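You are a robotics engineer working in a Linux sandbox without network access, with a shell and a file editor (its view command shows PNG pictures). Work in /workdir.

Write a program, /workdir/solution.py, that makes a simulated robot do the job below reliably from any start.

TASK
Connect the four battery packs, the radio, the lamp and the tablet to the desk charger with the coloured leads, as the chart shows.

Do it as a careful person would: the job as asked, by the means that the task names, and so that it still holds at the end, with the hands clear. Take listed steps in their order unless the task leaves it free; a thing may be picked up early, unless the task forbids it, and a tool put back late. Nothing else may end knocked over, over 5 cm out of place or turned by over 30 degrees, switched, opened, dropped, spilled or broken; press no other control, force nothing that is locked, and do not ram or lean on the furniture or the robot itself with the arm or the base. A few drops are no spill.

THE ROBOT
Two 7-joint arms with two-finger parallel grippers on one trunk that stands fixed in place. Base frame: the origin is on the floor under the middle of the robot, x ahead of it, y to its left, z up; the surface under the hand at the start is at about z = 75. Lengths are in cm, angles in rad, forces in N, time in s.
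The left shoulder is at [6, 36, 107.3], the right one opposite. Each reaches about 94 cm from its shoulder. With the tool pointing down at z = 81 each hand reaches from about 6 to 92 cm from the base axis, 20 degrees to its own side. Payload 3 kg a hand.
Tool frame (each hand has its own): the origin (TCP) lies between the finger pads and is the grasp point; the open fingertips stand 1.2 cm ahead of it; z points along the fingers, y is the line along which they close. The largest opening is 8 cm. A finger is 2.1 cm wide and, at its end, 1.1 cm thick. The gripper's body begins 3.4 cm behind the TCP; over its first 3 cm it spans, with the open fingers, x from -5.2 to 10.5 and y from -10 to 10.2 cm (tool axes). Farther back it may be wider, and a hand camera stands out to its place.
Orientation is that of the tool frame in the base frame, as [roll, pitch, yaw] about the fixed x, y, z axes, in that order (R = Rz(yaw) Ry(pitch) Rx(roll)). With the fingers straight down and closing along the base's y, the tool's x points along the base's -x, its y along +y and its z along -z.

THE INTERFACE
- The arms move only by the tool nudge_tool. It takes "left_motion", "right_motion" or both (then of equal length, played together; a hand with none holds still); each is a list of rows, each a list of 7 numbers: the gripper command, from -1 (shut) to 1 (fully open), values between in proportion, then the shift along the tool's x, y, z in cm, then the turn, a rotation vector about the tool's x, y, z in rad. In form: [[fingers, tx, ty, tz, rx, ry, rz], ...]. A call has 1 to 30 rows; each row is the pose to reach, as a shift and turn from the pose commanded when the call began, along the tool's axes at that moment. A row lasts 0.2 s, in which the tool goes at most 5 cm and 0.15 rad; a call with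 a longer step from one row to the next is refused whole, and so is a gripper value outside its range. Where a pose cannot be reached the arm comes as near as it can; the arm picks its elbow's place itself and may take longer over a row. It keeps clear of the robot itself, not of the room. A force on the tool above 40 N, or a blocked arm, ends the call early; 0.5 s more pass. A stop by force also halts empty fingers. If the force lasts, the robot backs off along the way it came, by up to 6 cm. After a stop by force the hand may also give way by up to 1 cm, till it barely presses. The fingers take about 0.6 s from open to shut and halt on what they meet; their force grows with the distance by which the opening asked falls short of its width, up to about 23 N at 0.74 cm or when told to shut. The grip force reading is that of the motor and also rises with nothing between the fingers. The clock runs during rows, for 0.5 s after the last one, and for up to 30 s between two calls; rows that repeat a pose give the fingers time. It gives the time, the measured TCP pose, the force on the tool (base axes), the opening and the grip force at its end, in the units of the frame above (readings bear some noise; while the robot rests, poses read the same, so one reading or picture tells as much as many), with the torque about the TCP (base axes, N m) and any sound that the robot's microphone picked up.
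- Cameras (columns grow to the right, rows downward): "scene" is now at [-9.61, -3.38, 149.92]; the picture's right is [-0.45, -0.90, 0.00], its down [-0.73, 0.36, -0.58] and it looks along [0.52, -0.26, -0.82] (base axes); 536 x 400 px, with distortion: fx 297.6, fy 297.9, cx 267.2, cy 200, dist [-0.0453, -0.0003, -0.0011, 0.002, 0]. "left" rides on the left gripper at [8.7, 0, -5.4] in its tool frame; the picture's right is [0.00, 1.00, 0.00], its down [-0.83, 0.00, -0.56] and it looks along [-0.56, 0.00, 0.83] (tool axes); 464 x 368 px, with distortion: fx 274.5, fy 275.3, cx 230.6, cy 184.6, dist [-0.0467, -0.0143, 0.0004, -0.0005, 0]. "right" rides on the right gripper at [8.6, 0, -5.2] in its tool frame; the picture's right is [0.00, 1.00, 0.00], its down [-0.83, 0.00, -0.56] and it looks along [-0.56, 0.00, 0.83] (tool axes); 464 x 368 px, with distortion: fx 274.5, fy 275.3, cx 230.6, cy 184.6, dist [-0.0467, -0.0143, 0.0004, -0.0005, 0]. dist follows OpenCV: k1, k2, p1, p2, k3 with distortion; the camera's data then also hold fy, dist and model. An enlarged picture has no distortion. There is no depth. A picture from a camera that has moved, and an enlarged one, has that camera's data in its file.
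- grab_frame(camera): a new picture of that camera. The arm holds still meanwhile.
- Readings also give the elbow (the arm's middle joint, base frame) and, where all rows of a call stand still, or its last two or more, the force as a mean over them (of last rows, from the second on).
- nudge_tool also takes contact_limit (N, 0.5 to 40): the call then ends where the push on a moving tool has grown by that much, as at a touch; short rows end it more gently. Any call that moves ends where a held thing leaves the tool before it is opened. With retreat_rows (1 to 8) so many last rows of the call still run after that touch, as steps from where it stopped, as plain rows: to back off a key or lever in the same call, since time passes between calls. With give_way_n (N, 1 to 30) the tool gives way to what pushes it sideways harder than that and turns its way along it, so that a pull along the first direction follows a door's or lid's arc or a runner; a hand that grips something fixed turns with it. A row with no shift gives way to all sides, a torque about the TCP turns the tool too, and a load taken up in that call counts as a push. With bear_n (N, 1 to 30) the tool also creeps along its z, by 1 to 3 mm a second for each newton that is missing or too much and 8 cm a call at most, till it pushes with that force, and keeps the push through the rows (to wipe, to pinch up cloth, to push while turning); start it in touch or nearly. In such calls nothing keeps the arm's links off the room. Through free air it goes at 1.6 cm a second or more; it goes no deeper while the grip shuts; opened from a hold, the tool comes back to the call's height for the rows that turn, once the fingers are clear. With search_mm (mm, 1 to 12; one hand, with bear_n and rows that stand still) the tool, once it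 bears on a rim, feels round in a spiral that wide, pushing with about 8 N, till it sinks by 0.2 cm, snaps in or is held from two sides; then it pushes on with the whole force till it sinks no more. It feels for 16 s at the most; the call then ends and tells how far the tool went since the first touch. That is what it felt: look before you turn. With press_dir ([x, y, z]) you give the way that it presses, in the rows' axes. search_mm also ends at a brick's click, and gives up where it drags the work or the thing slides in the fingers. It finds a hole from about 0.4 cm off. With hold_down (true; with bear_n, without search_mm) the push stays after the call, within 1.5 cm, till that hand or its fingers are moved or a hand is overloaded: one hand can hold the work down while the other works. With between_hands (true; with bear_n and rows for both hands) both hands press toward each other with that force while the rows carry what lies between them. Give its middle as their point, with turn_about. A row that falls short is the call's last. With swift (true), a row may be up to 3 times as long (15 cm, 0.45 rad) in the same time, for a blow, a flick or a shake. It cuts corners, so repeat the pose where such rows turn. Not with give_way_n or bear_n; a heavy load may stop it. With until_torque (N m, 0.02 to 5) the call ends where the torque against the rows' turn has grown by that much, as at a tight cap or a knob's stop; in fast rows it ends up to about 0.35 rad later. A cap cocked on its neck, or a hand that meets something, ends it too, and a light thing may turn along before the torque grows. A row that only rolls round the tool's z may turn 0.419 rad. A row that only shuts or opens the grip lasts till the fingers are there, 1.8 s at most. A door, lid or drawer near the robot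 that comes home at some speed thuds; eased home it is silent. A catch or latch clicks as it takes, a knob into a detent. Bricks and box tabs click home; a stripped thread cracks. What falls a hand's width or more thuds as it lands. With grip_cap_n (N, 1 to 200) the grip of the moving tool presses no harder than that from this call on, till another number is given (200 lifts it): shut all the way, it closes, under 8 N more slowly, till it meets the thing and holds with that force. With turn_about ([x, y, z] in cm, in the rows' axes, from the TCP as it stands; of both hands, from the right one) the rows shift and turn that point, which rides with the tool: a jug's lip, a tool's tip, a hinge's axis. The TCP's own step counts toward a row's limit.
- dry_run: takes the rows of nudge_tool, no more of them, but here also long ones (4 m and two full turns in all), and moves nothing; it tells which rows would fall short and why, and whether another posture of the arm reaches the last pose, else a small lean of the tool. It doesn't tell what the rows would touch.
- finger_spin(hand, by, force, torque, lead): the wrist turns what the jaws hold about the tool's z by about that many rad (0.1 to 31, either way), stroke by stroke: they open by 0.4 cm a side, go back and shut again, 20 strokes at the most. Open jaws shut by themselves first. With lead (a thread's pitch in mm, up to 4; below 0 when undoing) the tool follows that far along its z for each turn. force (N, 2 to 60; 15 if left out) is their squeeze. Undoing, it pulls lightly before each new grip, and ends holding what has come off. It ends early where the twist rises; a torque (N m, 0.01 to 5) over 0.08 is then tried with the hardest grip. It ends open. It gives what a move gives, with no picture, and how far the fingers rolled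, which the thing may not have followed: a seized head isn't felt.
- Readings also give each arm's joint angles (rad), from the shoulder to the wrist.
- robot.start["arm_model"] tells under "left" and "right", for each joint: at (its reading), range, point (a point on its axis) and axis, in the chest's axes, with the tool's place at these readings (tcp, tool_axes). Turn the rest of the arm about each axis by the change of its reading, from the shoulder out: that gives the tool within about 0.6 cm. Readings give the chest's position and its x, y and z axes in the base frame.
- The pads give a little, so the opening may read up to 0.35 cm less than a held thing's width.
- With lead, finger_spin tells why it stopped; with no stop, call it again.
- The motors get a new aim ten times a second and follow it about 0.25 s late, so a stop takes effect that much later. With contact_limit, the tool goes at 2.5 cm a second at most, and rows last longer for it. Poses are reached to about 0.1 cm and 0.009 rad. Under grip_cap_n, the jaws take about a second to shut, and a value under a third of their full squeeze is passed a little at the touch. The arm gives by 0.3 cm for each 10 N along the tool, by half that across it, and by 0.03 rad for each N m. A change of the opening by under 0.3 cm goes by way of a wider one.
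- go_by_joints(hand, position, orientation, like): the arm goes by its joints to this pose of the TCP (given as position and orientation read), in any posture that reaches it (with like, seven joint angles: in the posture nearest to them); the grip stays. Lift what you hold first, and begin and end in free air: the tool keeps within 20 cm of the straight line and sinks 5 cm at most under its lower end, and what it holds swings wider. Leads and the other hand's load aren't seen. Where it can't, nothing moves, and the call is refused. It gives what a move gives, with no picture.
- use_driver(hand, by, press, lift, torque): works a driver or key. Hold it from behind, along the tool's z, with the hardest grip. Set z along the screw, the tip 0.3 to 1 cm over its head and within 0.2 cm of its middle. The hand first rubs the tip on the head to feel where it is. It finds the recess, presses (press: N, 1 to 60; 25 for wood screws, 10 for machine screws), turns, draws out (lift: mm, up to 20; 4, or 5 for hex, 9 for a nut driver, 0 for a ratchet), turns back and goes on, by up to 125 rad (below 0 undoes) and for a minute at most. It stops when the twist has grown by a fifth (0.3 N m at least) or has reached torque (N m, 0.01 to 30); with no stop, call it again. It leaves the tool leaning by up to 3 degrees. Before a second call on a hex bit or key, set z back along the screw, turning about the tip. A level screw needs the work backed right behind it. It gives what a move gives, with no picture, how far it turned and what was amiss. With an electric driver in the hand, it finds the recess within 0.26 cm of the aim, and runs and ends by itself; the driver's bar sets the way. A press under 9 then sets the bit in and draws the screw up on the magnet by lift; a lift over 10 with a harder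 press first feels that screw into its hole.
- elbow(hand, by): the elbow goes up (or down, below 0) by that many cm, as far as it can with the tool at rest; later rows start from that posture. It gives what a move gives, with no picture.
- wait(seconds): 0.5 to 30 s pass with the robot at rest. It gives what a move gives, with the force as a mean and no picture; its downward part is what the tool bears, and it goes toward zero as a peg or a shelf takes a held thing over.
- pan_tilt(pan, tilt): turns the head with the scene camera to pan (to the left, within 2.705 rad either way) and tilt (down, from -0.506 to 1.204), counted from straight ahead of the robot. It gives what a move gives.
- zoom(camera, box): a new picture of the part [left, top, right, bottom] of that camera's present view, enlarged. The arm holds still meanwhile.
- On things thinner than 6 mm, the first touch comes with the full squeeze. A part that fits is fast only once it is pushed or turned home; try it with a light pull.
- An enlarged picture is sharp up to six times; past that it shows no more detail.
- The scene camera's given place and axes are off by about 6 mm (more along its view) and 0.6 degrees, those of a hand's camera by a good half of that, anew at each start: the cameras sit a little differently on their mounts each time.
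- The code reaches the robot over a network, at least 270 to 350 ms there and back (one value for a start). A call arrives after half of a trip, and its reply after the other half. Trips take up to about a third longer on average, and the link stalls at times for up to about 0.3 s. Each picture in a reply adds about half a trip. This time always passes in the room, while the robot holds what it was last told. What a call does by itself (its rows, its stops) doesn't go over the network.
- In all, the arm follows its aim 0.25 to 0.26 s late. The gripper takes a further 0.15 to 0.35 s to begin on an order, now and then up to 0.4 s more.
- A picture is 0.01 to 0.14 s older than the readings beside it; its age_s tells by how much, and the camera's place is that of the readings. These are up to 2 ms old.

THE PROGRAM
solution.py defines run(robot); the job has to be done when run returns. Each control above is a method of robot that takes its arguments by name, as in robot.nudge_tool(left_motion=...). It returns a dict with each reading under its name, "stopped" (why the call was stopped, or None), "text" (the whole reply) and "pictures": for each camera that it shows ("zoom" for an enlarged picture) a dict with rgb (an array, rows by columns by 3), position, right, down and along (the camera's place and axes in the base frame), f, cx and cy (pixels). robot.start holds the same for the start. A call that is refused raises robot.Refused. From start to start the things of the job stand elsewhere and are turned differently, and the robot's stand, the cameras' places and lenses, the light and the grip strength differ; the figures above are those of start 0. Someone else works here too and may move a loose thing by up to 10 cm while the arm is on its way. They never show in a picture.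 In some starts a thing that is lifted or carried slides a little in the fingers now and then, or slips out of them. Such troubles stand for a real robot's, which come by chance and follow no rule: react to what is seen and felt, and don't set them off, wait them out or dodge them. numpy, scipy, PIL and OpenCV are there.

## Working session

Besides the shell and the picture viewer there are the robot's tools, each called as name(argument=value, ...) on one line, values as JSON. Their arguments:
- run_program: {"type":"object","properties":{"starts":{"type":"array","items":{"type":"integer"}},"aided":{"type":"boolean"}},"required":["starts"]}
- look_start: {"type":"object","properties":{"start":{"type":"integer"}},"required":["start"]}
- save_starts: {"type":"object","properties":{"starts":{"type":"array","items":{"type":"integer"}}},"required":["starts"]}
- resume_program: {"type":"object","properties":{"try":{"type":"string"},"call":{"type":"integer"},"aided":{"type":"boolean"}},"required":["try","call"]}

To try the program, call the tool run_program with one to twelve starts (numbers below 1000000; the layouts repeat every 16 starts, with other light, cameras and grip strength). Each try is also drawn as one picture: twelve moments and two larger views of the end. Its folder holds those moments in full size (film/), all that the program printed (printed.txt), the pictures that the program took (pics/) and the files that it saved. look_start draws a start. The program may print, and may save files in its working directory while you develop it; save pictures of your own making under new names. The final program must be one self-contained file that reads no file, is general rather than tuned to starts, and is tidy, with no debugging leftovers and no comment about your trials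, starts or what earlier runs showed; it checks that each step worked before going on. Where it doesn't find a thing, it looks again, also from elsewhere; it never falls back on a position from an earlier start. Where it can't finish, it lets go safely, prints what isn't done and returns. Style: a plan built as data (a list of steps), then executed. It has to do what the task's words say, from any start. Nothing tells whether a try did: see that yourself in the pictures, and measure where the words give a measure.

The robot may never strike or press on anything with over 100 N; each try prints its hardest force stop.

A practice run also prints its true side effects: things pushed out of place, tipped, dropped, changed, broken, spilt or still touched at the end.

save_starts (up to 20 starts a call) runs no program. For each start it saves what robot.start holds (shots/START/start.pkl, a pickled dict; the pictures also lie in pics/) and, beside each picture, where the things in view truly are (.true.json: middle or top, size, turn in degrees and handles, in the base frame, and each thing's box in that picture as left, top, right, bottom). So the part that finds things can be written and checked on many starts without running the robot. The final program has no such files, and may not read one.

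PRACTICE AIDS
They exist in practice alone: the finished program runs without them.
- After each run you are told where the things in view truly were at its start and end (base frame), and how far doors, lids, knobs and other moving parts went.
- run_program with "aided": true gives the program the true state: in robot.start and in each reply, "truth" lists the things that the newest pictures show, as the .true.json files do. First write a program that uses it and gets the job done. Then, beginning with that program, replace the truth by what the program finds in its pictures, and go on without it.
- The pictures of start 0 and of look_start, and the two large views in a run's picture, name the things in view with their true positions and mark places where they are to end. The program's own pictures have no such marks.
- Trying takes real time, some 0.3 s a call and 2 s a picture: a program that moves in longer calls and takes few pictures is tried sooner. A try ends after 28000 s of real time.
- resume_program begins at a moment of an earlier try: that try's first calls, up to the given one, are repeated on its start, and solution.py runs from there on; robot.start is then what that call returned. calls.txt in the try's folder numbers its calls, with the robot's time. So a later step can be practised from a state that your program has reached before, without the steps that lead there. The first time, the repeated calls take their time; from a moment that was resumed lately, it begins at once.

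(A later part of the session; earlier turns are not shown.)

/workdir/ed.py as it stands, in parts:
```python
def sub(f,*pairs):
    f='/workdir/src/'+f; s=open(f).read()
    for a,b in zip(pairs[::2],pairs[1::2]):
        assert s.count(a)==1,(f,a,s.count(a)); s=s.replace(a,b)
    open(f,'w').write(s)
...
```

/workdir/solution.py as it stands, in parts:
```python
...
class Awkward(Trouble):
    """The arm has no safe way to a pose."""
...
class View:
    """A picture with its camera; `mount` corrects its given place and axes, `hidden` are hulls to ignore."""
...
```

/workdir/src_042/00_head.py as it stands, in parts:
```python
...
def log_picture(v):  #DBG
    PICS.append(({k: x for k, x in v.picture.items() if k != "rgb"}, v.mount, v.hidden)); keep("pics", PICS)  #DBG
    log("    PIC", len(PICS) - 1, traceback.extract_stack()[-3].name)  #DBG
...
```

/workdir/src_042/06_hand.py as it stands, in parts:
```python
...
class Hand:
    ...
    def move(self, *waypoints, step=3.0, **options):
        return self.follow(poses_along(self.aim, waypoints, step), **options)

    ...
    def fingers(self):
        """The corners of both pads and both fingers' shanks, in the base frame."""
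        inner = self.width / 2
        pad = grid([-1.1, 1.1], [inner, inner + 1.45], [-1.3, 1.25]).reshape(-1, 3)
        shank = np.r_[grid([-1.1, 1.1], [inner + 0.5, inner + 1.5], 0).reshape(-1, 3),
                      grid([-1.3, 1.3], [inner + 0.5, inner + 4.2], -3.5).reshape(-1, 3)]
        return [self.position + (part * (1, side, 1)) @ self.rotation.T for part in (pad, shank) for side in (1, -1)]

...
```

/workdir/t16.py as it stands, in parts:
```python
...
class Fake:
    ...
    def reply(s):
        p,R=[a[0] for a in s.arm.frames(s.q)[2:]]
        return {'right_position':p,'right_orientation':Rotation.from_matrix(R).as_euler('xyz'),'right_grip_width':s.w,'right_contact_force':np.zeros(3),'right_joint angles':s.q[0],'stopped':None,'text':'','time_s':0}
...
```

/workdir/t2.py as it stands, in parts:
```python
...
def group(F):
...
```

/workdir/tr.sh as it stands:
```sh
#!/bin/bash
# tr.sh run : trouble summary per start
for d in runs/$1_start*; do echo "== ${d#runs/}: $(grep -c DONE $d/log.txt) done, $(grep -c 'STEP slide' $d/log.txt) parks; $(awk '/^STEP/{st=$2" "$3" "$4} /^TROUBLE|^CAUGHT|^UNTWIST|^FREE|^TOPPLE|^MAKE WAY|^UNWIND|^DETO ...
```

```bash
cd /workdir && sed -n 1380,1730p solution.py
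```

```text
    def travel(self, position, rotation, step=3.0, then=(), **options):
        """Up, across and down again, clear of the devices and the wall; true if the hand got there."""
        hand = self.hand
        rise = self.desk.top + CARRY_HEIGHT - hand.aim[0][2]
        if rise > 1 and options.get("opening", 0) > hand.opening:
            hand.shift(rise * UP, step=1.0, rest=0)
        if angle_between(hand.aim[1], UPRIGHT) > 0.3 or hand.arm.slack(hand.joints) < 0.3:
            try:
                if not self.cross(self.upright(hand.aim[0]), step=step, **options):
                    return False
            except Awkward:
                self.unwind()
        then = [*then, self.upright(position)]
        with contextlib.suppress(Awkward):
            return self.cross((position, rotation), step=step, then=then, **options)
        return self.detour(then[-1], step=step, **options) and self.cross((position, rotation), step=step, then=then, **options)

    def detour(self, goal, **options):
        """Goes to an upright pose; if the elbow can't swing round for that, the hand first rises to where it can."""
        with contextlib.suppress(Awkward):
            return self.cross(goal, **options)
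        low = self.upright(self.hand.aim[0])
        return self.hand.reach((low[0] + 10 * UP, UPRIGHT), low, goal, **options)

    def cross(self, goal, step, **options):
        hand, desk = self.hand, self.desk
        for z in desk.top + CARRY_HEIGHT + np.arange(0, 19, 3):
            ends = [(np.array([*at[:2], max(at[2], z)]), turned) for at, turned in (hand.aim, goal)]
            across = [desk.off_the_wall(*pose) for pose in ends[:1] + poses_along(ends[0], ends[1:], step - 0.5)]
            if desk.room(*map(np.array, zip(*across)), np.full(len(across), hand.width)).min() > 0.8:
                break
        return hand.reach(*across, goal, step=step, **options)

    def unwind(self):
        """Leaves a posture that leads nowhere: first out to where the arm has room, then up, then by the joints."""
        hand, desk = self.hand, self.desk
        (x, y, z), rotation = hand.aim
        out = desk.off_the_wall(np.array([desk.face - 13, y, max(z, desk.top + CARRY_HEIGHT)]), rotation)[0]
        if not hand.move(np.array([x, y, max(z, desk.top + 4)]), out, np.r_[out[:2], desk.top + 16], step=1.5):
            raise Awkward("the hand can't rise")
        pose = desk.off_the_wall(np.array([desk.face - 15, y, desk.top + 18]), UPRIGHT, 5.0)
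        hand.go_by_joints(pose, hand.arm.easy_posture(pose, hand.joints))

    def look(self, target=None, span=None, ignored=None):
        """A picture with its colours sorted, but not within the `ignored` hulls: the devices and their plugs."""
        view, desk = self.hand.picture(target, span), self.desk
        view.hidden += desk.shapes() + [plug.corners(0.2) for plug in desk.plugged.values()] if ignored is None else ignored
        table = desk.table[::5, ::5]
        if self.tint is None:
            shade, seen = view.sample(table)
            self.tint = np.median(shade[seen], 0)
        return view.sort_colours(self.tint, table)

    def look_down(self, place, height, span=None):
        """A picture of the table around a place, from nearly straight above."""
        desk, rotation = self.desk, attitude(0, -0.25)
        eye = np.array([min(place[0] - 0.2 * height, desk.face - 12), place[1], desk.top + height])
        self.travel(*desk.off_the_wall(*within_reach(eye - rotation @ CAMERA_IN_TOOL, rotation)), opening=8)
        view = self.look(place if span else None, span)
        desk.note_leads(view)
        return view

    def sockets_for(self, colour):
        return [socket for socket, its in self.colour_of.items() if its == colour]

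    def loose(self, colour):
        """The sockets that still wait for a plug of this colour."""
        return [socket for socket in self.sockets_for(colour) if socket not in self.desk.plugged]

    def leads_before(self, colour):
        """The sockets of each lead that is connected before this one."""
        return [self.sockets_for(other) for other in COLOURS if other not in self.order[self.order.index(colour):]]

    def in_the_way(self, socket, leads):
        """How far the plug for this socket, or its cable near it, lies within the loops of these leads."""
        if socket not in self.desk.lying:
            return -np.inf
        return self.desk.intrusion(leads, np.array([self.desk.lying[socket].point(along) for along in (0.5, -4, -8)])).max()

    def connected(self):
        """The sockets of each lead that is plugged in at both ends."""
        return [self.sockets_for(colour) for colour in COLOURS if not self.loose(colour)]

    def entangled(self, socket):
        """How far back the plug for this socket has to be drawn to be clear of the connected leads, or 0."""
        plug, colours = self.desk.lying[socket], [colour for colour in COLOURS if not self.loose(colour)]
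        return threaded(self.desk, plug, colours) or 1.5 * hemmed_in(self.desk, plug, colours)

    def open_leads(self):
        return [colour for colour in COLOURS if self.loose(colour)]

    def note_plugs(self, colour, spotted):
        """Keeps where the loose plugs of a lead lie; gives the sockets whose plugs were among the spotted."""
        sockets, lying = self.loose(colour), self.desk.lying
        if colour == "black":  # the shadow along the wall looks like a black lead
            spotted = [fits for fits in spotted if all(plug.middle[1] > self.desk.wall + 1.5 for plug in fits.values())]
        plugs = best_plugs(spotted, [PLUG_FOR[socket] for socket in sockets])

        def strayed(order):
            return sum(np.linalg.norm(plug.middle - lying[socket].middle) if socket in lying else 10
                       for socket, plug in zip(sockets, order) if plug)

        if PLUG_FOR[sockets[0]] == "round":
            plugs = min(itertools.permutations(plugs), key=strayed)
        found = {socket: plug for socket, plug in zip(sockets, plugs) if plug}
        lying.update(found)
        return list(found)

    def scan(self, colours, closer=False):
        """Looks over the whole table for the loose plugs of these leads."""
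        desk = self.desk
        height, rows, count = (24, (-8, -21), 4) if closer else (30, (-15.5,), 3)
        places = grid(desk.face + np.array(rows), np.linspace(desk.wall + 14, desk.edge - 14, count), desk.top).reshape(-1, 3)
        if abs(places[-1, 1] - self.hand.position[1]) < abs(places[0, 1] - self.hand.position[1]):
            places = places[::-1]
        return self.look_for(colours, places, height)

    def look_for(self, colours, places, height):
        """Looks down at these places for the loose plugs of these leads; gives the sockets whose plugs were seen."""
        desk, spotted = self.desk, {colour: [] for colour in colours}
        for place in places:
            with contextlib.suppress(Awkward):
                view = self.look_down(place, height)
                for colour in colours:
                    kinds = [PLUG_FOR[socket] for socket in self.loose(colour)]
                    spotted[colour] += spot_plugs(view, colour, kinds, desk.table[:, desk.around(place, 21)[1]])
        return [socket for colour in colours for socket in self.note_plugs(colour, spotted[colour])]

    def find_plugs(self):
        """Finds all loose plugs, with a closer look if one is missing."""
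        colours = self.open_leads()
        if len(self.scan(colours)) < sum(len(self.loose(colour)) for colour in colours):
            self.scan(colours, closer=True)

    def search(self, socket, closer):
        """Scans the table for the plug for this socket; true if it is seen, or a round one that serves as well."""
        seen = self.scan([self.colour_of[socket]], closer)
        if seen and socket not in seen and PLUG_FOR[socket] == "round":
            self.desk.lying[socket] = self.desk.lying.pop(seen[0])
            return True
        return socket in seen

    def locate(self, socket):
        """The plug for this socket in a fresh picture from above, and that picture."""
        colour, desk = self.colour_of[socket], self.desk
        kinds = [PLUG_FOR[its] for its in self.loose(colour)]
        for closer in (None, False, True):
            if closer is not None and not self.search(socket, closer):
                continue
            for _ in range(2 if socket in desk.lying else 0):
                place = desk.lying[socket].middle
                view = self.look_down(place, 24, 26)
                if socket not in self.note_plugs(colour, spot_plugs(view, colour, kinds, desk.table[desk.around(place, 14)])):
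                    break
                if np.linalg.norm(desk.lying[socket].middle - place) < 5:
                    return desk.lying[socket], view
        desk.lying.pop(socket, None)
        raise Lost("its plug wasn't found")

    # ---- handling a plug

    def pick(self, socket, goal, misses, even_if_entangled):
        """Takes the plug for this socket from the table, in a grip that suits the `goal` socket if there is one."""
        hand, desk = self.hand, self.desk
        plug, above = self.locate(socket)
        if self.entangled(socket) and not even_if_entangled:
            raise Blocked("its plug is entangled with another lead")
        grasp, most_pitch = self.approach(plug, goal, misses)
        views = [above, self.look(plug.middle, 9)]
        lying, leaning = (fit_plug(plug, views, spread) for spread in (LYING, LEANING))
        closer = leaning if leaning.match > lying.match + 0.04 else lying
        if closer.match < 0.4:
            raise Trouble("the plug isn't where it was seen")
        if closer.match > 0.7:
            plug, grasp = closer, plan_grasp(desk, closer, goal, misses, most_pitch) or grasp
        on_edge = plug.kind == "round" and abs(leaning.roll) > 0.3
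        if not self.close_on(grasp, plug.width, 0.37 if on_edge else 0.0):
            if plug.kind != "round" and abs(hand.width + 0.08 - plug.height) < 0.15:
                self.turn_over(socket, plug, misses)
                raise Askew("the plug stands on its side")
            hand.grip(max(hand.width, plug.width) + 1)
            raise Trouble("the fingers don't hold it alone")
        held = plug.seen_from(hand.position, hand.rotation)
        along = held.axes[:, 0] * (1, 0, 1) / np.hypot(*held.axes[::2, 0])
        self.held = held.at(held.point(-1.4) * (1, 0, 1) + 1.4 * along, np.c_[along, LEFT, np.cross(along, LEFT)])
        self.held.spin = np.pi / 4 * (hand.width > plug.width + 0.1)
        back = max(0, plug.point(plug.tip)[0] - (desk.face - 4))
        hand.move(hand.aim[0] + 1.3 * UP, hand.aim[0] + (-back, 0, 1.8), step=0.5, rest=0, contact_limit=SNAG_FORCE)
        if self.anchor(socket) is None and (misses > 1 or self.in_the_way(socket, self.connected()) > 1):
            self.free_lead(socket)

    def approach(self, plug, goal, misses):
        """Brings the hand over a plug, with less pitch if the arm is cramped; gives the grasp and the pitch allowed."""
        for most_pitch in (0.6, 0.25, 0.1, -0.1):
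            grasp = plan_grasp(self.desk, plug, goal, misses, most_pitch)
            if grasp:
                with contextlib.suppress(Awkward):
                    self.hover(grasp)
                    return grasp, most_pitch
        raise Blocked("the plug lies out of the hand's reach")

    def turn_over(self, socket, plug, attempt):
        """Gets a plug that the fingers hold on its side to lie flat: takes the twist out of its cable, or tips it over."""
        hand, anchor = self.hand, self.anchor(socket)
        if anchor is None or attempt % 3 == 2:
            return self.topple(plug, (-1) ** attempt)
        self.held = plug.seen_from(hand.position, hand.rotation)
        hand.shift(1.8 * UP, step=0.5, rest=0, contact_limit=SNAG_FORCE)
        self.put_down(socket, anchor - (18, np.copysign(12, plug.middle[1] - anchor[1]), 0))

    def topple(self, plug, side):
        """Opens the fingers and tips over the plug between them."""
        hand, desk = self.hand, self.desk
        hand.grip(plug.width + 1)
        lowest = finger_points(*hand.aim, hand.width)[:, 2].min()
        start = hand.aim[0] + (desk.top + 0.65 * plug.width - lowest) * UP
        sweep = side * (hand.width / 2 + 1.2) * hand.rotation[:, 1] * (1, 1, 0)
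        end = start + sweep if desk.room(start + sweep, hand.rotation, hand.width) > 0.2 else start - sweep
        hand.move(start, end, step=0.4, contact_limit=SNAG_FORCE)

    def free_lead(self, socket):
        """Lifts the held plug high, so that its lead slips out from under others."""
        hand, desk = self.hand, self.desk
        low = self.upright(hand.aim[0] + 4 * FORWARD)
        self.carry(socket, *low)
        tilted = desk.off_the_wall(low[0] + 2 * UP, attitude(0, np.clip(self.held_pitch() + 0.1, 0, 0.45)))
        with contextlib.suppress(Awkward):
            hand.reach(low, tilted, low[0] + FREEING_LIFT * UP, step=2.0, contact_limit=SNAG_FORCE)
            hand.move(tilted, low, step=1.5)
        self.check_hold()

    def hover(self, grasp, then=()):
        if not self.travel(grasp.position + HOVER * UP, grasp.rotation, opening=grasp.opening, then=[grasp.position, *then]):
            raise Trouble("the hand didn't get over the plug")

    def close_on(self, grasp, width, excess=0.1):
        """Comes down around a plug or cable of that width and shuts the fingers; true if they hold just that."""
        hand = self.hand
        hand.move((grasp.position + HOVER * UP, grasp.rotation), grasp.position + 1.5 * UP,
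                  opening=grasp.opening, step=1.2, rest=2)
        if hand.settle(grasp.position + 0.25 * UP, step=0.2, contact_limit=2.5):
            hand.settle(grasp.position, step=0.07, contact_limit=2.5)
        if hand.position[2] > grasp.position[2] + 0.45:
            raise Trouble("something is under the fingers")
        slant = abs(hand.rotation[2, 1])
        while hand.opening > width + 2.2 or slant > 0.05 and hand.opening > width + 0.31:
            narrower = max(width + 0.3, hand.opening - 1.6)
            hand.shift(-UP * (hand.opening - narrower) / 2 * slant, opening=narrower, rest=1,
                       contact_limit=6, grip_cap_n=GENTLE_GRIP)
        hand.clasp()
        return -0.27 < hand.width - width < excess

    def hardest_pull(self, colour):
        """The force at which to stop drawing this lead; it is raised for one that keeps catching."""
        return SNAG_FORCE * min(max(1, self.snags[colour]), 4)

    def drag(self, colour, grasp, poses):
        """Pinches a cable, takes it along these poses and lets go of it; true if it didn't catch on the way."""
        hand = self.hand
        self.hover(grasp, then=poses[-1:])
        if not self.close_on(grasp._replace(position=grasp.position - 0.07 * UP), 2 * CABLE_RADIUS):
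            self.let_go(hand.width + 1)
            raise Trouble("the fingers don't hold its cable alone")
        arrived = hand.follow(poses, contact_limit=self.hardest_pull(colour))
        self.snags[colour] += not arrived
        hand.shift(-0.8 * UP, step=0.3, contact_limit=2.5)
        self.let_go(1.2)
        return arrived

    def drag_out(self, socket, misses):
        """Draws a plug that the fingers can't get at into the open by its cable."""
        desk, plug = self.desk, self.desk.lying[socket]
        self.look_down(plug.point(-7), 30)
        plan = plan_drag(desk, plug, self.anchor(socket), misses - 1, self.entangled(socket))
        if plan is None:
            raise Trouble("its cable is out of the hand's reach")
        grasp, poses, drawn = plan
        if self.drag(plug.colour, grasp, poses):
            desk.lying[socket] = drawn

    def haul_in(self, socket):
        """Draws a plug that is out of sight, as over the table's edge, toward the other end of its lead."""
        other = self.desk.plugged[self.partner[socket]]
        self.look_down(other.point(-14), 34)
        plan = plan_haul(self.desk, other)
        if plan is None:
            raise Trouble("its plug wasn't found, and its cable is out of the hand's reach")
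        self.drag(other.colour, *plan)

    def anchor(self, socket):
        """Where the other end of this socket's lead is plugged in, or None."""
        partner = self.desk.plugged.get(self.partner[socket])
        return partner.middle if partner else None

    def carry(self, socket, position, rotation):
        """Brings the held plug there."""
        start = self.hand.aim
        if not self.travel(position, rotation, step=2.0, contact_limit=self.hardest_pull(self.held.colour)):
            self.give_back(socket, start)
        self.check_hold()

    def give_back(self, socket, start):
        """After a snag, takes the held plug back the way it came, and sets it down if it came from the table."""
        hand = self.hand
        self.snags[self.held.colour] += 1
        above = np.r_[start[0][:2], max(start[0][2], hand.aim[0][2])], start[1]
        with contextlib.suppress(Awkward):
            hand.reach(hand.aim, above, start, step=1.5, contact_limit=2 * SNAG_FORCE)
        if start[0][2] < self.desk.top + CARRY_HEIGHT - 2:
            self.lower(socket)
        raise Snagged("the lead or the hand caught on something")

    def check_hold(self):
        if self.hand.width < self.held.width - 0.4:
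            raise Trouble("the plug slipped out")
        if self.hand.width > self.held.width + self.held.spin / 2 + 0.1:
            raise Trouble("something is caught beside the plug")

    def tow(self, socket, other):
        """Draws the lead's other plug into the open by the held one."""
        desk, start = self.desk, other.middle
        side = 1 if start[1] < (desk.wall + desk.edge) / 2 else -1
        back = min(start[0] - max(desk.face - 31, SHOULDER[0] + 28), CABLE_LENGTH)
        across = np.sqrt((CABLE_LENGTH + 3 + TOW_PULL) ** 2 - back ** 2)
        goal = np.array([start[0] - back, np.clip(start[1] + side * across, desk.wall + 13, desk.edge), desk.top + CARRY_HEIGHT])
        self.carry(socket, goal, attitude(0, 0.1))
        toward = (goal - start) * (1, 1, 0)
        distance = np.linalg.norm(toward)
        return other.at(other.front + toward / distance * max(0, distance - CABLE_LENGTH - 3), other.axes)

    def examine(self, socket, least_patch):
        """Sees how the plug sits in the fingers, with the table behind it."""
        hand, desk = self.hand, self.desk
        place = np.array([desk.face - 13, desk.sockets[socket][1], desk.top + CARRY_HEIGHT])
        self.carry(socket, *desk.off_the_wall(place, UPRIGHT))
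        self.held.spin *= hand.width > self.held.width + 0.1
        expected = self.held.carried_by(hand.position, hand.rotation)
        seen = fit_plug(expected, [self.look(expected.middle, 6, []).doubt_around(expected)], HELD)
        if seen.match < 0.6:
            raise Trouble("the plug isn't seen between the fingers")
        self.held = seen.seen_from(hand.position, hand.rotation)
        if patch(self.held) < least_patch or desk.way_in(self.held, socket) is None:
            raise Trouble("the plug needs a better grip")

    def held_pitch(self):
        """The hand's pitch at which the held plug is level."""
        return np.arctan2(self.held.axes[2, 0], -self.held.axes[0, 0])

    def push_in(self, socket):
        """Pushes the held plug into the socket; true if it snapped in, else it is drawn back."""
```

```bash
cd /workdir && sed -n 1730,2070p solution.py; grep -n "DBG" src/*.py | wc -l
```

```text
        """Pushes the held plug into the socket; true if it snapped in, else it is drawn back."""
        hand, desk, held = self.hand, self.desk, self.held
        axes = level(*LEANS[desk.way_in(held, socket)])
        ready = held.hand_pose(desk.sockets[socket] - held.tip * axes[:, 0] - (0.9, 0, 0.05), axes)
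        hand.reach(hand.aim, desk.off_the_wall(ready[0] + (-3, 0, 1), ready[1]), step=1.5, rest=0,
                   then=[ready, ready[0] + 2 * FORWARD, self.upright(ready[0])])
        if not hand.move(ready, step=0.6, rest=2, contact_limit=5):
            hand.shift(-3 * FORWARD, step=0.4)
            return False
        hand.settle()
        self.check_hold()
        hand.shift((held.tip + 1.8) * FORWARD, step=0.15, contact_limit=16)
        if "snap" not in hand.sounds:
            self.check_hold()
            hand.move(hand.aim[0], rest=1, bear_n=18, search_mm=3, press_dir=[float(v) for v in FORWARD @ hand.rotation])
        if "snap" in hand.sounds:
            return True
        hand.shift(-3 * FORWARD, step=0.4)
        return False

    def let_go(self, opening, way=UP):
        """Opens the fingers and draws them off what they held."""
        self.hand.grip(opening)
        self.held = None
        self.hand.shift(2.2 * way, step=0.5, rest=0)

    def put_down(self, socket, near=None):
        """Lays the held plug on a free part of the table, near the hand or near a given place."""
        hand, desk, held = self.hand, self.desk, self.held
        if hand.width > held.height - 0.3:
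            spot = desk.free_spot(held.colour, hand.position if near is None else near, self.anchor(socket)) - 0.7 * FORWARD
            pitch = np.clip(self.held_pitch(), 0, 0.45)
            with contextlib.suppress(Awkward):
                self.travel(spot + (tip_depth(pitch) + 2.5) * UP, attitude(0, pitch),
                            step=2.0, contact_limit=SNAG_FORCE, then=[spot])
        self.lower(socket)

    def lower(self, socket):
        """Sets the held plug on the table under the hand."""
        hand = self.hand
        lowest = finger_points(hand.position, hand.rotation, hand.width)[:, 2].min()
        hand.shift((self.desk.top + 0.1 - lowest) * UP, step=0.3, contact_limit=2.5)
        self.desk.lying[socket] = self.held.carried_by(hand.position, hand.rotation)
        self.let_go(self.held.width + 0.8)

    def slide_back(self, socket):
        """Takes the held plug low over the table to a place outside the loops that come before its own."""
        hand, desk = self.hand, self.desk
        others = [plug for its, plug in desk.lying.items() if its != socket]
        spot = desk.parking_spot(desk.lying[socket], self.leads_before(self.held.colour), others)
        pitch = np.clip(self.held_pitch(), 0, 0.45)
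        goal = spot - 0.7 * FORWARD + (tip_depth(pitch) + 1.8) * UP, attitude(0, pitch)
        way = [desk.off_the_wall(*pose, 0.6) for pose in poses_along(hand.aim, [goal], 1.0)]
        start = hand.aim
        if not hand.reach(start, *way, step=1.5, contact_limit=SNAG_FORCE):
            self.give_back(socket, start)
        self.check_hold()
        self.lower(socket)

    def seat(self, socket):
        """Puts the held plug into the socket and lets go of it."""
        desk, colour = self.desk, self.held.colour
        for least_patch in (WEAK_PATCH, FIRM_PATCH):
            self.examine(socket, least_patch)
            if self.push_in(socket):
                desk.plugged[socket] = self.held.at(desk.sockets[socket], np.eye(3))
                self.holds[socket] = self.held, self.hand.position, self.hand.rotation
                desk.lying.pop(socket, None)
                if not self.loose(colour):
                    desk.leads[colour] = desk.loops[colour].copy()
                return self.let_go(max(self.held.width, self.hand.width + 0.1) + 0.3, -self.hand.rotation[:, 2])
        raise Trouble("the plug didn't snap in")

    def unplug(self, socket):
        """Takes the plug in this socket as it was held before, and pulls it out."""
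        hand, desk, (held, position, rotation) = self.hand, self.desk, self.holds[socket]
        position, opening = position - 0.1 * FORWARD, held.width + 0.4
        if not self.travel(position - 2.5 * rotation[:, 2], rotation, opening=opening, then=[position, position - 3 * FORWARD]):
            raise Trouble("the hand didn't get over the plug")
        hand.settle()
        if hand.settle(position, step=0.2, contact_limit=4):
            hand.clasp()
            if abs(hand.width - held.width) < 0.3 and hand.shift(-2.5 * FORWARD, step=0.2, contact_limit=14):
                self.held, hand.heard_pop = held, False
                del desk.plugged[socket]
                return
        self.let_go(opening, -rotation[:, 2])
        raise Trouble("the lead's other plug can't be pulled out")

    def with_plug(self, socket, goal, action, tries):
        """Takes the plug for this socket and acts with it; after a trouble it tries again in another way."""
        misses = 0
        for attempt in range(tries):
            try:
                self.pick(socket, goal, misses, even_if_entangled=attempt % 3 == 2)
                return action(socket)
            except Trouble as trouble:
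                last = trouble
            if isinstance(last, Lost) and (attempt > 2 or self.anchor(socket) is None):
                break
            misses = 0 if self.held else misses + 1
            if self.held:
                self.put_down(socket)
                continue
            try:
                if isinstance(last, Lost):
                    self.haul_in(socket)
                elif isinstance(last, (Blocked, Snagged)) or misses % 2 == 0 and not isinstance(last, Askew):
                    self.drag_out(socket, misses)
            except Trouble as trouble:
                last = trouble
        raise last

    def deliver(self, socket):
        """Seats the held plug, after towing the lead's other end out if the hand couldn't get at that."""
        desk, partner = self.desk, self.partner[socket]
        other = desk.lying.get(partner)
        if other and not plan_grasp(desk, left_lying(other, desk.sockets[socket]), partner):
            if other.middle[1] < desk.wall + 20 or not plan_drag(desk, other, desk.sockets[socket]):
                with contextlib.suppress(Awkward):
                    desk.lying[partner] = self.tow(socket, other)
        self.seat(socket)

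    # ---- the steps

    def plug_in(self, socket):
        """Brings the right plug to this socket and pushes it home, unless it is there already."""
        if socket not in self.desk.plugged:
            self.stuck.append(socket)
            self.with_plug(socket, socket, self.deliver, tries=6)
            self.stuck = [other for other in self.stuck if other != socket]

    def pull_through(self, socket):
        """Tows the plug for this socket into the open by the lead's other plug, which is pulled out for that if it is in."""
        plug, partner = self.desk.lying[socket], self.partner[socket]
        self.snags[self.colour_of[socket]] += 2
        try:
            if partner in self.desk.plugged:
                self.unplug(partner)
            else:
                self.pick(partner, None, 0, even_if_entangled=True)
            self.carry(partner, *self.upright(self.hand.aim[0]))
            self.tow(partner, plug)
        finally:
            if self.held:
                self.put_down(partner)

    def park(self, socket):
        """Takes the plug for this socket out of the way of the leads that come before its own."""
        self.with_plug(socket, None, self.slide_back, tries=3)

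    def make_way(self, socket):
        """Parks the plugs that have come to lie where the loop of this socket's lead will be."""
        desk, colour = self.desk, self.colour_of[socket]
        lead = self.sockets_for(colour)
        later = [other for other in self.order[self.order.index(colour) + 1:] if self.loose(other)]
        middle = np.array([desk.face - 14, np.mean([desk.sockets[its][1] for its in lead]), desk.top])
        for its in self.look_for(later, [middle], 30) if later else ():
            if self.in_the_way(its, [lead]) > 1.5:
                with contextlib.suppress(Trouble):
                    self.park(its)

    def inspect(self):
        """Looks at every plug in its socket, from more sides if it isn't seen; notes those that are askew or out."""
        desk, self.askew, self.hand.heard_pop = self.desk, {}, False
        for group in (DEVICES[:4], PORTS[:4], PORTS[4:], DEVICES[4:6], DEVICES[6:]):
            unseen = [socket for socket in group if socket in desk.plugged]
            for offset, pitch in (((1.5, 0, 13), -0.25), ((3, 0, 16), 0.1), ((0, 3, 21), 0.0)):
                with contextlib.suppress(Awkward):
                    unseen = unseen and self.check_seats(unseen, offset, pitch)
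            for socket in unseen:
                del desk.plugged[socket]

    def check_seats(self, sockets, offset, pitch):
        """Takes a picture of the plugs in these sockets and notes the askew ones; gives the sockets that look empty."""
        desk = self.desk
        middle = np.mean([desk.plugged[socket].middle for socket in sockets], 0)
        self.travel(*desk.off_the_wall(*within_reach(middle + offset, attitude(0, pitch))), opening=8)
        view = self.look(middle, 18, desk.shapes())
        fits = {socket: fit_seated(desk.plugged[socket], view) for socket in sockets}
        self.askew.update({socket: seen for socket, seen in fits.items() if seen and misfit(seen, desk.plugged[socket]) > 1})
        return [socket for socket, seen in fits.items() if not seen]

    def press_home(self, socket):
        """Straightens a plug that sits askew and pushes it home, with the fingers astride its cable."""
        hand = self.hand
        self.pressed.append(socket)
        rotation, opening, astride, in_line = plan_press(self.desk, self.askew[socket], socket)
        if not self.travel(astride + 3.5 * UP, rotation, opening=opening, then=[astride, in_line + 2 * FORWARD]):
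            raise Trouble("the hand didn't get over the plug")
        hand.move(astride + 1.5 * UP, step=1.0, rest=2)
        hand.settle(astride, step=0.2, contact_limit=3)
        if hand.position[2] < astride[2] + 0.4:
            hand.move(np.r_[in_line[:2], hand.aim[0][2]], opening=0.7, step=0.15, rest=3, contact_limit=8)
            hand.move(np.r_[in_line[0] + 2, in_line[1], hand.aim[0][2]], step=0.15, contact_limit=14)
            hand.shift(-0.4 * FORWARD, opening=1.4, step=0.1)
        hand.shift(3.5 * UP, step=0.5, rest=0)

    def withdraw(self):
        """Takes the hand away from the work, empty."""
        if self.held:
            self.put_down(next(s for s in self.loose(self.held.colour) if PLUG_FOR[s] == self.held.kind))
        if self.desk:
            try:
                self.travel(self.desk.sockets["port A"] + (-20, 0, 26), attitude(), opening=8)
            except Awkward:
                self.hand.shift(10 * UP)


# ---------------------------------------------------------------- the plan

Step = namedtuple("Step", "action socket")
ROUNDS = 7


def order_ends(worker, colour):
    """The lead's two sockets in the order that disturbs its other end least; round plugs may swap sockets."""
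    desk, lying = worker.desk, worker.desk.lying
    sockets = worker.loose(colour)
    if sum(socket in lying for socket in sockets) < 2:
        return sorted(sockets, key=lambda socket: socket not in lying)
    plugs = [lying[socket] for socket in sockets]
    options = []
    for pairing in (plugs, plugs[::-1]) if plugs[0].kind == "round" else (plugs,):
        for (first, plug), (second, other) in itertools.permutations(zip(sockets, pairing)):
            goal = desk.sockets[first]
            before, between = plug.middle[1] - other.middle[1], goal[1] - other.middle[1]
            after = goal[1] - desk.sockets[second][1]
            cost = 2 * (before * between < 0) + 0.7 * (between * after < 0) + max(0, abs(between) - 15) / 6
            cost += 3 * (before * between < 0 and between * after < 0)
            cost += (abs(between) < 3) * (6 if other.middle[0] > desk.face - 8 else 1.5)
            grasps = plan_grasp(desk, plug, first), plan_grasp(desk, left_lying(other, goal), second)
            cost += (grasps[0].cost if grasps[0] else 50) + (grasps[1].cost if grasps[1] else 5)
            options.append((cost, {first: plug, second: other}))
    best = min(options, key=lambda option: option[0])[1]
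    lying.update(best)
    return list(best)


def hindrance(worker, earlier, later):
    """How much harder it is to take up a lead that lies under a later one."""
    desk = worker.desk
    cost = min(3, np.sum(desk.cuts(earlier) & (desk.leads[later] > 0.6)) / 12)
    for plug in filter(None, map(desk.lying.get, worker.loose(earlier))):
        zone = plug.front + grid(np.linspace(-3, 0.5, 15), np.linspace(-1.8, 1.8, 19), 0) @ plug.axes.T
        cost += 10 * desk.look_up(desk.leads[later], zone).mean()
    return cost


def order_leads(worker):
    """The open leads in the order in which the fewest plugs have to make way for the others' loops."""
    colours = worker.open_leads()
    pairs = list(itertools.permutations(colours, 2))
    hindrances = {pair: hindrance(worker, *pair) for pair in pairs}
    depths = {(earlier, socket): worker.in_the_way(socket, [worker.sockets_for(earlier)])
              for earlier, later in pairs for socket in worker.loose(later)}
    sockets = {colour: worker.loose(colour) for colour in colours}

    def cost(order):
        retreats = [max(depths[earlier, socket] for earlier in order[:number])
                    for number, colour in enumerate(order) if number for socket in sockets[colour]]
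        return (sum(1 + retreat / 6 for retreat in retreats if retreat > 0)
                + sum(map(hindrances.get, itertools.combinations(order, 2))))

    order = min(itertools.permutations(colours), key=cost)
    return order


def plan_freeing(worker):
    """A step for each lead with a plug that was seen, but couldn't be got to its socket."""
    stuck, worker.stuck = {worker.colour_of[socket]: socket for socket in worker.stuck if socket in worker.desk.lying}, []
    return [Step(Worker.pull_through, socket) for socket in stuck.values()]


def plan_parking(worker):
    """A step for each plug that would get under the loop of an earlier lead; the farthest back go first."""
    worker.order = order_leads(worker)
    sockets = [socket for colour in worker.order for socket in worker.loose(colour)
               if worker.in_the_way(socket, worker.leads_before(colour)) > 0]
    sockets.sort(key=lambda socket: worker.desk.lying[socket].middle[0])
    return [Step(Worker.park, socket) for socket in sockets]


def plan_leads(worker):
    """Lead by lead, for each open socket: clear the place for the loop, then plug in; the first end gets a second chance."""
    worker.order, plan = order_leads(worker), []
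    for colour in worker.order:
        ends = order_ends(worker, colour)
        plan += [Step(action, socket) for socket in ends for action in (Worker.make_way, Worker.plug_in)]
        plan += [Step(Worker.plug_in, socket) for socket in ends[:-1]]
    return plan


def plan_pressing(worker):
    """A step for each plug that sits askew in its socket, unless it was pressed twice already."""
    return [Step(Worker.press_home, socket) for socket in worker.askew if worker.pressed.count(socket) < 2]


def execute(worker, plan):
    """Does the steps in their order; breaks off if a plug is heard to come out of its socket."""
    for step in plan:
        if worker.hand.heard_pop:
            return
        try:
            step.action(worker, step.socket)
        except Trouble as trouble:
            print(f"{step.socket}: {trouble}")


def run(robot):
    worker = Worker(robot)
    try:
        worker.make_room()
        worker.survey()
        for _ in range(ROUNDS):
            if worker.open_leads():
                execute(worker, plan_freeing(worker))
                for planner in (plan_parking, plan_leads):
                    worker.find_plugs()
                    execute(worker, planner(worker))
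            elif plan_pressing(worker):
                execute(worker, plan_pressing(worker))
            else:
                break
            worker.inspect()
    except (Trouble, robot.Refused) as trouble:
        print("Stopped:", trouble)
    with contextlib.suppress(Trouble):
        worker.withdraw()
    plugged = worker.desk.plugged if worker.desk else {}
    missing = [socket for socket in PLUG_FOR
               if socket not in plugged or misfit(worker.askew.get(socket, plugged[socket]), plugged[socket]) > 2]
    print("Not plugged in, or not fully: " + ", ".join(missing) if missing else "All leads are connected.")
65
```

```bash
cd /workdir && grep -n -B2 -A2 "return view$\|return order$" src/*.py | head -60; python - <<'E'
import re
s=open('solution.py').read().split('\n')
for i in range(len(s)-1):
    m=re.match(r'\s+(\w+) = ',s[i])
    if m and s[i+1].strip()=='return '+m.group(1): print(i+1,s[i])
E
```

```text
src/06_hand.py-116-        view = View(picture, self.mount, self.fingers())
src/06_hand.py-117-        log_picture(view)  #DBG
src/06_hand.py:118:        return view
--
src/10_view.py-84-        view = copy.copy(self)
src/10_view.py-85-        view.blocked = np.maximum(self.blocked, self.mask_of([plug.corners(), plug.parts()[1][0]]))
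src/10_view.py:86:        return view
src/10_view.py-87-
src/10_view.py-88-    def others(self, colour):
--
src/50_job.py-178-        view = self.look(place if span else None, span)
src/50_job.py-179-        desk.note_leads(view)
src/50_job.py:180:        return view
src/50_job.py-181-
src/50_job.py-182-    def sockets_for(self, colour):
--
src/60_plan.py-57-    order = min(itertools.permutations(colours), key=cost)
src/60_plan.py-58-    log("ORDER", order, round(float(cost(order)), 1), {p: round(float(hindrances[p]), 1) for p in itertools.combinations(order, 2) if hindrances[p] > 0.3})  #DBG
src/60_plan.py:59:    return order
src/60_plan.py-60-
src/60_plan.py-61-
296         view = View(picture, self.mount, self.fingers())
916             room = np.minimum(room, np.maximum(np.maximum(x, y), z).min(-1))
1124                 best = Grasp(positions[n], rotations[n], openings[n], total.min())
1994     order = min(itertools.permutations(colours), key=cost)
```

```bash
cd /workdir && cat ev.sh; sed -n 280,325p runs/042_start363/log.txt | cut -c1-200; cat runs/042_start363/printed.txt | head -20
```

```text
#!/bin/bash
# ev.sh run_start from to : events without moves
sed -n "$2,$3p" runs/$1/log.txt | grep -vE "^ +[0-9]+s |cand|swing|touch off|PIC|CHECK|second look|held |patch|pushed" | sed 's/ \+/ /g; s/ypr \[ \?\([-0-9.]*\) [^]]*\]/y\1/g' | cut -c1-${4:-200}
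    337s settle [ 56.24 -44.72  76.45] [-0.13  0.    0.2 ] err [-0.05 -0.01 -0.03] F [-0.5, -0.8, -0.7] w 2.5 0.1 q [-1.0, 0.7, 0.7, 2.3, -1.4, 0.3, 0.9]  
    touch off [-0.05 -0.01 -0.03]
    340s clasp [ 56.25 -44.7   76.46] [-0.13 -0.    0.2 ] err [-0.04  0.01 -0.02] F [0.2, 0.1, -0.2] w 1.22 7.1 q [-1.0, 0.7, 0.7, 2.3, -1.4, 0.3, 0.9]  
    342s clasp [ 56.25 -44.7   76.46] [-0.13 -0.    0.2 ] err [-0.04  0.01 -0.02] F [-0.9, -1.0, -0.3] w 1.16 34.1 q [-1.0, 0.7, 0.7, 2.3, -1.4, 0.3, 0.9]  
    344s pick [ 54.95 -44.7   78.22] [-0.13 -0.    0.2 ] err [ 0.01  0.01 -0.06] F [0.3, 0.4, 0.4] w 1.16 34.1 q [-1.1, 0.6, 0.7, 2.4, -1.3, 0.3, 0.9]  
    spot [ 40.47 -46.13  75.  ] from [ 56.98 -44.8   75.45]
    swing 1 0.46 [ 39.77 -46.13  78.19]
    346s reach [ 54.96 -44.7   78.21] [-0.13 -0.    0.2 ] err [ 0.02  0.01 -0.07] F [0.3, -0.4, 0.3] w 1.16 34.1 q [-1.1, 0.6, 0.7, 2.4, -1.3, 0.3, 0.9]  
    347s reach [ 54.92 -44.71  78.25] [-0.13 -0.    0.2 ] err [-0.02 -0.   -0.03] F [0.2, -0.4, -0.4] w 1.16 34.5 q [-1.2, 0.7, 0.8, 2.4, -1.4, 0.4, 0.9]  
    354s reach [ 39.86 -46.08  78.25] [-0.   0.   0.2] err [0.09 0.05 0.06] F [0.4, 1.1, -0.1] w 1.16 33.6 q [-1.4, 0.4, 0.8, 2.7, -1.8, 0.2, 1.1]  
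    357s lower [ 39.81 -46.1   76.46] [-0.   0.   0.2] err [0.04 0.03 0.04] F [0.7, -0.6, 0.1] w 1.16 34.5 q [-1.4, 0.5, 0.8, 2.7, -1.9, 0.2, 1.1] stopped in row 7 (right hand): the force on the tool 
    359s let_go [ 39.81 -46.09  76.46] [-0.   0.   0.2] err [0.   0.01 0.  ] F [-0.2, 0.4, -0.1] w 2.08 0.0 q [-1.4, 0.5, 0.8, 2.7, -1.9, 0.2, 1.1]  
    361s let_go [ 39.71 -45.97  78.58] [-0.   0.   0.2] err [-0.1   0.13 -0.08] F [0.1, -1.0, -0.2] w 2.08 0.0 q [-1.4, 0.4, 0.8, 2.7, -1.8, 0.2, 1.0]  
    364s look_down [ 39.8  -46.1   83.07] [-0.   0.   0.2] err [-0.01  0.    0.07] F [-0.7, 0.8, 0.5] w 2.08 0.1 q [0.2, 0.3, -0.7, 2.6, -2.1, -0.3, 1.6]  
    swing 4 -1.7 [ 39.81 -46.1   83.  ]
UNWIND
    367s unwind [ 48.41 -46.06  87.52] [-0.01  0.    0.21] err [-0.06  0.04 -3.48] F [0.0, 0.7, 0.3] w 2.08 0.0 q [0.4, 0.4, -0.9, 2.2, -2.3, -0.6, 2.1]  ['right hand out of reach, approached as far a
    swing 3 -2.36 [ 48.41 -46.06  87.52]
UNWIND
    369s unwind [ 48.33 -46.03  87.94] [-0.01  0.    0.21] err [-0.14  0.03 -3.06] F [-0.4, 0.4, 0.1] w 2.08 0.1 q [0.5, 0.4, -0.9, 2.2, -2.3, -0.6, 2.1]  ['right hand out of reach, approached as far 
    swing 3 -2.37 [ 48.33 -46.03  87.94]
UNWIND
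    371s unwind [ 48.36 -46.04  88.58] [0.   0.   0.23] err [-0.11 -0.01 -2.42] F [0.5, 0.1, 0.0] w 2.08 0.0 q [0.5, 0.4, -0.9, 2.2, -2.3, -0.6, 2.1]  ['right hand out of reach, approached as far as t
  found {}
  found {}
  found {}
  found {}
  found {}
  found {}
  found {}
    swing 3 -2.41 [ 48.36 -46.04  88.58]
UNWIND
    372s unwind [ 48.4  -45.99  88.95] [0.   0.01 0.23] err [-0.07  0.05 -2.05] F [0.3, 0.0, 0.0] w 2.08 0.0 q [0.5, 0.4, -0.9, 2.3, -2.3, -0.6, 2.1]  ['right hand out of reach, approached as far as t
    swing 3 -2.43 [ 48.4  -45.99  88.95]
UNWIND
    374s unwind [ 48.46 -45.98  89.25] [0.   0.01 0.23] err [-0.01  0.01 -1.75] F [0.7, 0.3, 0.6] w 2.08 0.0 q [0.5, 0.4, -0.9, 2.2, -2.3, -0.6, 2.1]  ['right hand out of reach, approached as far as t
    swing 3 -2.45 [ 48.46 -45.98  89.25]
UNWIND
    376s unwind [ 48.39 -46.    89.97] [-0.    0.01  0.25] err [-0.08 -0.02 -1.03] F [-0.1, 0.0, -0.5] w 2.08 0.1 q [0.5, 0.4, -1.0, 2.3, -2.3, -0.6, 2.1]  ['right hand out of reach, approached as far
    swing 3 -2.49 [ 48.39 -46.    89.97]
UNWIND
    377s unwind [ 48.39 -45.97  90.39] [0.01 0.02 0.26] err [-0.08  0.03 -0.61] F [0.1, 0.1, 0.5] w 2.08 0.0 q [0.5, 0.4, -1.0, 2.3, -2.4, -0.6, 2.1]  ['right hand out of reach, approached as far as t
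    swing 3 -2.51 [ 48.39 -45.97  90.39]
UNWIND
    379s unwind [ 48.39 -46.01  90.84] [0.01 0.01 0.27] err [-0.08 -0.04 -0.16] F [-0.3, -0.4, -0.7] w 2.08 0.1 q [0.6, 0.3, -1.0, 2.3, -2.4, -0.6, 2.1]  
    383s unwind [ 46.47 -45.94  92.98] [ 0.  -0.  -0.1] err [-2.    0.03  1.98] F [0.1, -0.6, 0.0] w 2.08 0.1 q [1.2, -0.6, -1.4, 2.5, -0.7, 1.0, 0.3]  
All leads are connected.
```

```bash
cd /workdir && for f in runs/0{35,36,37,38,39,40,41,42}_start*/log.txt; do n=$(grep -c UNWIND $f); [ $n -gt 0 ] && echo $f $n; done; grep -m1 -A1 UNWIND runs/042_start363/log.txt | tail -1; grep -n -A16 "def unwind" src/50_job.py; python - <<'E'
import pickle,glob
f=sorted(glob.glob('shots/*/start.pkl'))[0]
s=pickle.load(open(f,'rb'))
print(s['arm_model']['right']['range'])
E
```

```text
runs/036_start6/log.txt 3
runs/037_start284/log.txt 1
runs/040_start348/log.txt 1
runs/042_start363/log.txt 8
runs/042_start364/log.txt 1
    367s unwind [ 48.41 -46.06  87.52] [-0.01  0.    0.21] err [-0.06  0.04 -3.48] F [0.0, 0.7, 0.3] w 2.08 0.0 q [0.4, 0.4, -0.9, 2.2, -2.3, -0.6, 2.1]  ['right hand out of reach, approached as far as the arm can: row 11 (row 11: joint 6, 7 at its end (1 is at the shoulder); short by 0.8 cm and 0.0 rad)']
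151:    def unwind(self):
152-        """Leaves a posture that leads nowhere: first out to where the arm has room, then up, then by the joints."""
153-        hand, desk = self.hand, self.desk
154-        log("UNWIND")  #DBG
155-        (x, y, z), rotation = hand.aim
156-        out = desk.off_the_wall(np.array([desk.face - 13, y, max(z, desk.top + CARRY_HEIGHT)]), rotation)[0]
157-        if not hand.move(np.array([x, y, max(z, desk.top + 4)]), out, np.r_[out[:2], desk.top + 16], step=1.5):
158-            raise Awkward("the hand can't rise")
159-        pose = desk.off_the_wall(np.array([desk.face - 15, y, desk.top + 18]), UPRIGHT, 5.0)
160-        hand.go_by_joints(pose, hand.arm.easy_posture(pose, hand.joints))
161-
162-    def look(self, target=None, span=None, ignored=None):
163-        """A picture with its colours sorted, but not within the `ignored` hulls: the devices and their plugs."""
164-        view, desk = self.hand.picture(target, span), self.desk
165-        view.hidden += desk.shapes() + [plug.corners(0.2) for plug in desk.plugged.values()] if ignored is None else ignored
166-        table = desk.table[::5, ::5]
167-        if self.tint is None:
[[-2.86234, 2.86234], [-1.72788, 1.72788], [-2.86234, 2.86234], [0.10472, 3.03687], [-2.86234, 2.86234], [-0.57596, 3.12414], [-3.64774, 2.07694]]
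```

```bash
cd /workdir && ./tr.sh 042 170 | head -70
```

```text
== 042_start353: 14 done, 9 parks; 
   428 slide_back port 3: MAKE WAY pack 4 8.2; 
   521 deliver port 1: MAKE WAY pack 4 5.9; 
   908 deliver pack 3: fingers don't hold it alon; its plug is entangled with; 
   1112 deliver port 3: MAKE WAY tablet 3.5; 
   1120 slide_back tablet green: its plug is entangled with; 
   1327 deliver port C: plug needs a better grip; FREE; 
== 042_start354: 14 done, 4 parks; 
   749 deliver pack 1: something is under fingers; 
   1008 deliver tablet green: FREE; 
== 042_start355: 14 done, 9 parks; 
   418 slide_back port 2: MAKE WAY pack 3 7.0; 
   444 slide_back pack 3: MAKE WAY pack 4 4.6; 
   530 deliver pack 2: MAKE WAY pack 4 2.0; 
   734 deliver pack 4: its plug is entangled with; 
== 042_start356: 14 done, 10 parks; 
   968 deliver port B: MAKE WAY port A 9.6; 
   1037 slide_back port A: its plug wasn't found; MAKE WAY lamp 9.9; 
   1058 slide_back lamp orange: fingers don't hold it alon; fingers don't hold it alon; FREE; 
   1188 deliver radio purple: something is under fingers; its plug is entangled with; 
   1290 deliver lamp orange: fingers don't hold it alon; 
   1350 deliver port A: fingers don't hold it alon; fingers don't hold it alon; 
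== 042_start357: 14 done, 10 parks; 
   477 slide_back pack 2: MAKE WAY port 1 3.6; 
   565 deliver pack 3: MAKE WAY port 1 3.6; 
   588 slide_back port 1: CAUGHT; lead or hand caught on som; 
   1270 deliver port C: CAUGHT; lead or hand caught on som; 
== 042_start358: 14 done, 4 parks; 
   529 deliver pack 3: its plug is entangled with; its plug is entangled with; 
   1060 deliver tablet green: plug needs a better grip; 
== 042_start359: 14 done, 6 parks; 
   390 slide_back pack 4: MAKE WAY pack 3 1.6; 
== 042_start363: 14 done, 7 parks; 
   295 slide_back tablet green: UNWIND; UNWIND; UNWIND; UNWIND; UNWIND; UNWIND; UNWIND; UNWIND; 
   592 deliver port 1: MAKE WAY port 4 1.6; 
   620 slide_back port 4: MAKE WAY port 3 2.2; 
   1097 deliver pack 3: its plug is entangled with; 
== 042_start364: 14 done, 5 parks; 
   157 slide_back pack 3: UNWIND; 
   352 slide_back port C: MAKE WAY pack 3 1.7; 
   382 slide_back pack 3: arm can't get there clear ; 
== 042_start366: 14 done, 10 parks; 
   468 slide_back pack 1: MAKE WAY port 2 3.7; 
   559 deliver pack 3: MAKE WAY port 2 4.5; 
   718 deliver pack 2: its plug is entangled with; MAKE WAY port 2 4.5; 
   837 slide_back port 2: FREE; 
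== 042_start399: 14 done, 10 parks; 
   491 deliver pack 2: MAKE WAY pack 3 3.0; 
   641 deliver pack 3: its plug is entangled with; its plug is entangled with; 
   757 deliver pack 4: its plug is entangled with; 
   1087 deliver lamp orange: MAKE WAY port C 6.9; 
   1108 slide_back port C: FREE; MAKE WAY tablet 1.7; 
   1127 slide_back tablet green: its plug is entangled with; 
== 042_start415: 14 done, 10 parks; 
   468 deliver port 1: MAKE WAY pack 3 4.6; 
   959 deliver lamp orange: MAKE WAY port C 7.4; 
   980 slide_back port C: FREE; MAKE WAY tablet 1.6; 
   1004 slide_back tablet green: its plug is entangled with; 
```

```bash
cd /workdir && python - <<'E'
from ed import sub
sub('50_job.py','''        if not hand.move(np.array([x, y, max(z, desk.top + 4)]), out, np.r_[out[:2], desk.top + 16], step=1.5):
            raise Awkward("the hand can't rise")
''','''        way = [np.array([x, y, max(z, desk.top + 4)]), out, np.r_[out[:2], desk.top + 16]]
        for _ in range(10):  # with a joint at its end, the arm gains only a little in each call
            if hand.move(*way, step=1.5) or hand.reply["stopped"]:
                break
            way = way[-1:]
        if hand.reply["stopped"] or hand.position[2] < desk.top + 11:
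            raise Awkward("the hand can't rise")
''')
sub('06_hand.py','''        view = View(picture, self.mount, self.fingers())
        log_picture(view)  #DBG
        return view
''','''        view = View(picture, self.mount, self.fingers())  #DBG
        log_picture(view)  #DBG
        return view  #DBG
        return View(picture, self.mount, self.fingers())
''')
s=open('src/60_plan.py').read()
s=s.replace("    order = min(itertools.permutations(colours), key=cost)\n","    order = min(itertools.permutations(colours), key=cost)  #DBG\n")
s=s.replace("    return order\n","    return order  #DBG\n    return min(itertools.permutations(colours), key=cost)\n")
open('src/60_plan.py','w').write(s)
E
cp solution.py /tmp/prev_final.py; python build.py final && diff /tmp/prev_final.py solution.py; python names.py; cp -r src src_043
```

```text
2065 lines
296,297c296
<         view = View(picture, self.mount, self.fingers())
<         return view
---
>         return View(picture, self.mount, self.fingers())
1419c1418,1423
<         if not hand.move(np.array([x, y, max(z, desk.top + 4)]), out, np.r_[out[:2], desk.top + 16], step=1.5):
---
>         way = [np.array([x, y, max(z, desk.top + 4)]), out, np.r_[out[:2], desk.top + 16]]
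>         for _ in range(10):  # with a joint at its end, the arm gains only a little in each call
>             if hand.move(*way, step=1.5) or hand.reply["stopped"]:
>                 break
>             way = way[-1:]
>         if hand.reply["stopped"] or hand.position[2] < desk.top + 11:
1994,1995c1998
<     order = min(itertools.permutations(colours), key=cost)
<     return order
---
>     return min(itertools.permutations(colours), key=cost)
unused sort_colours mask
never used run
ATTR? self STEP 697
long lines 0
```

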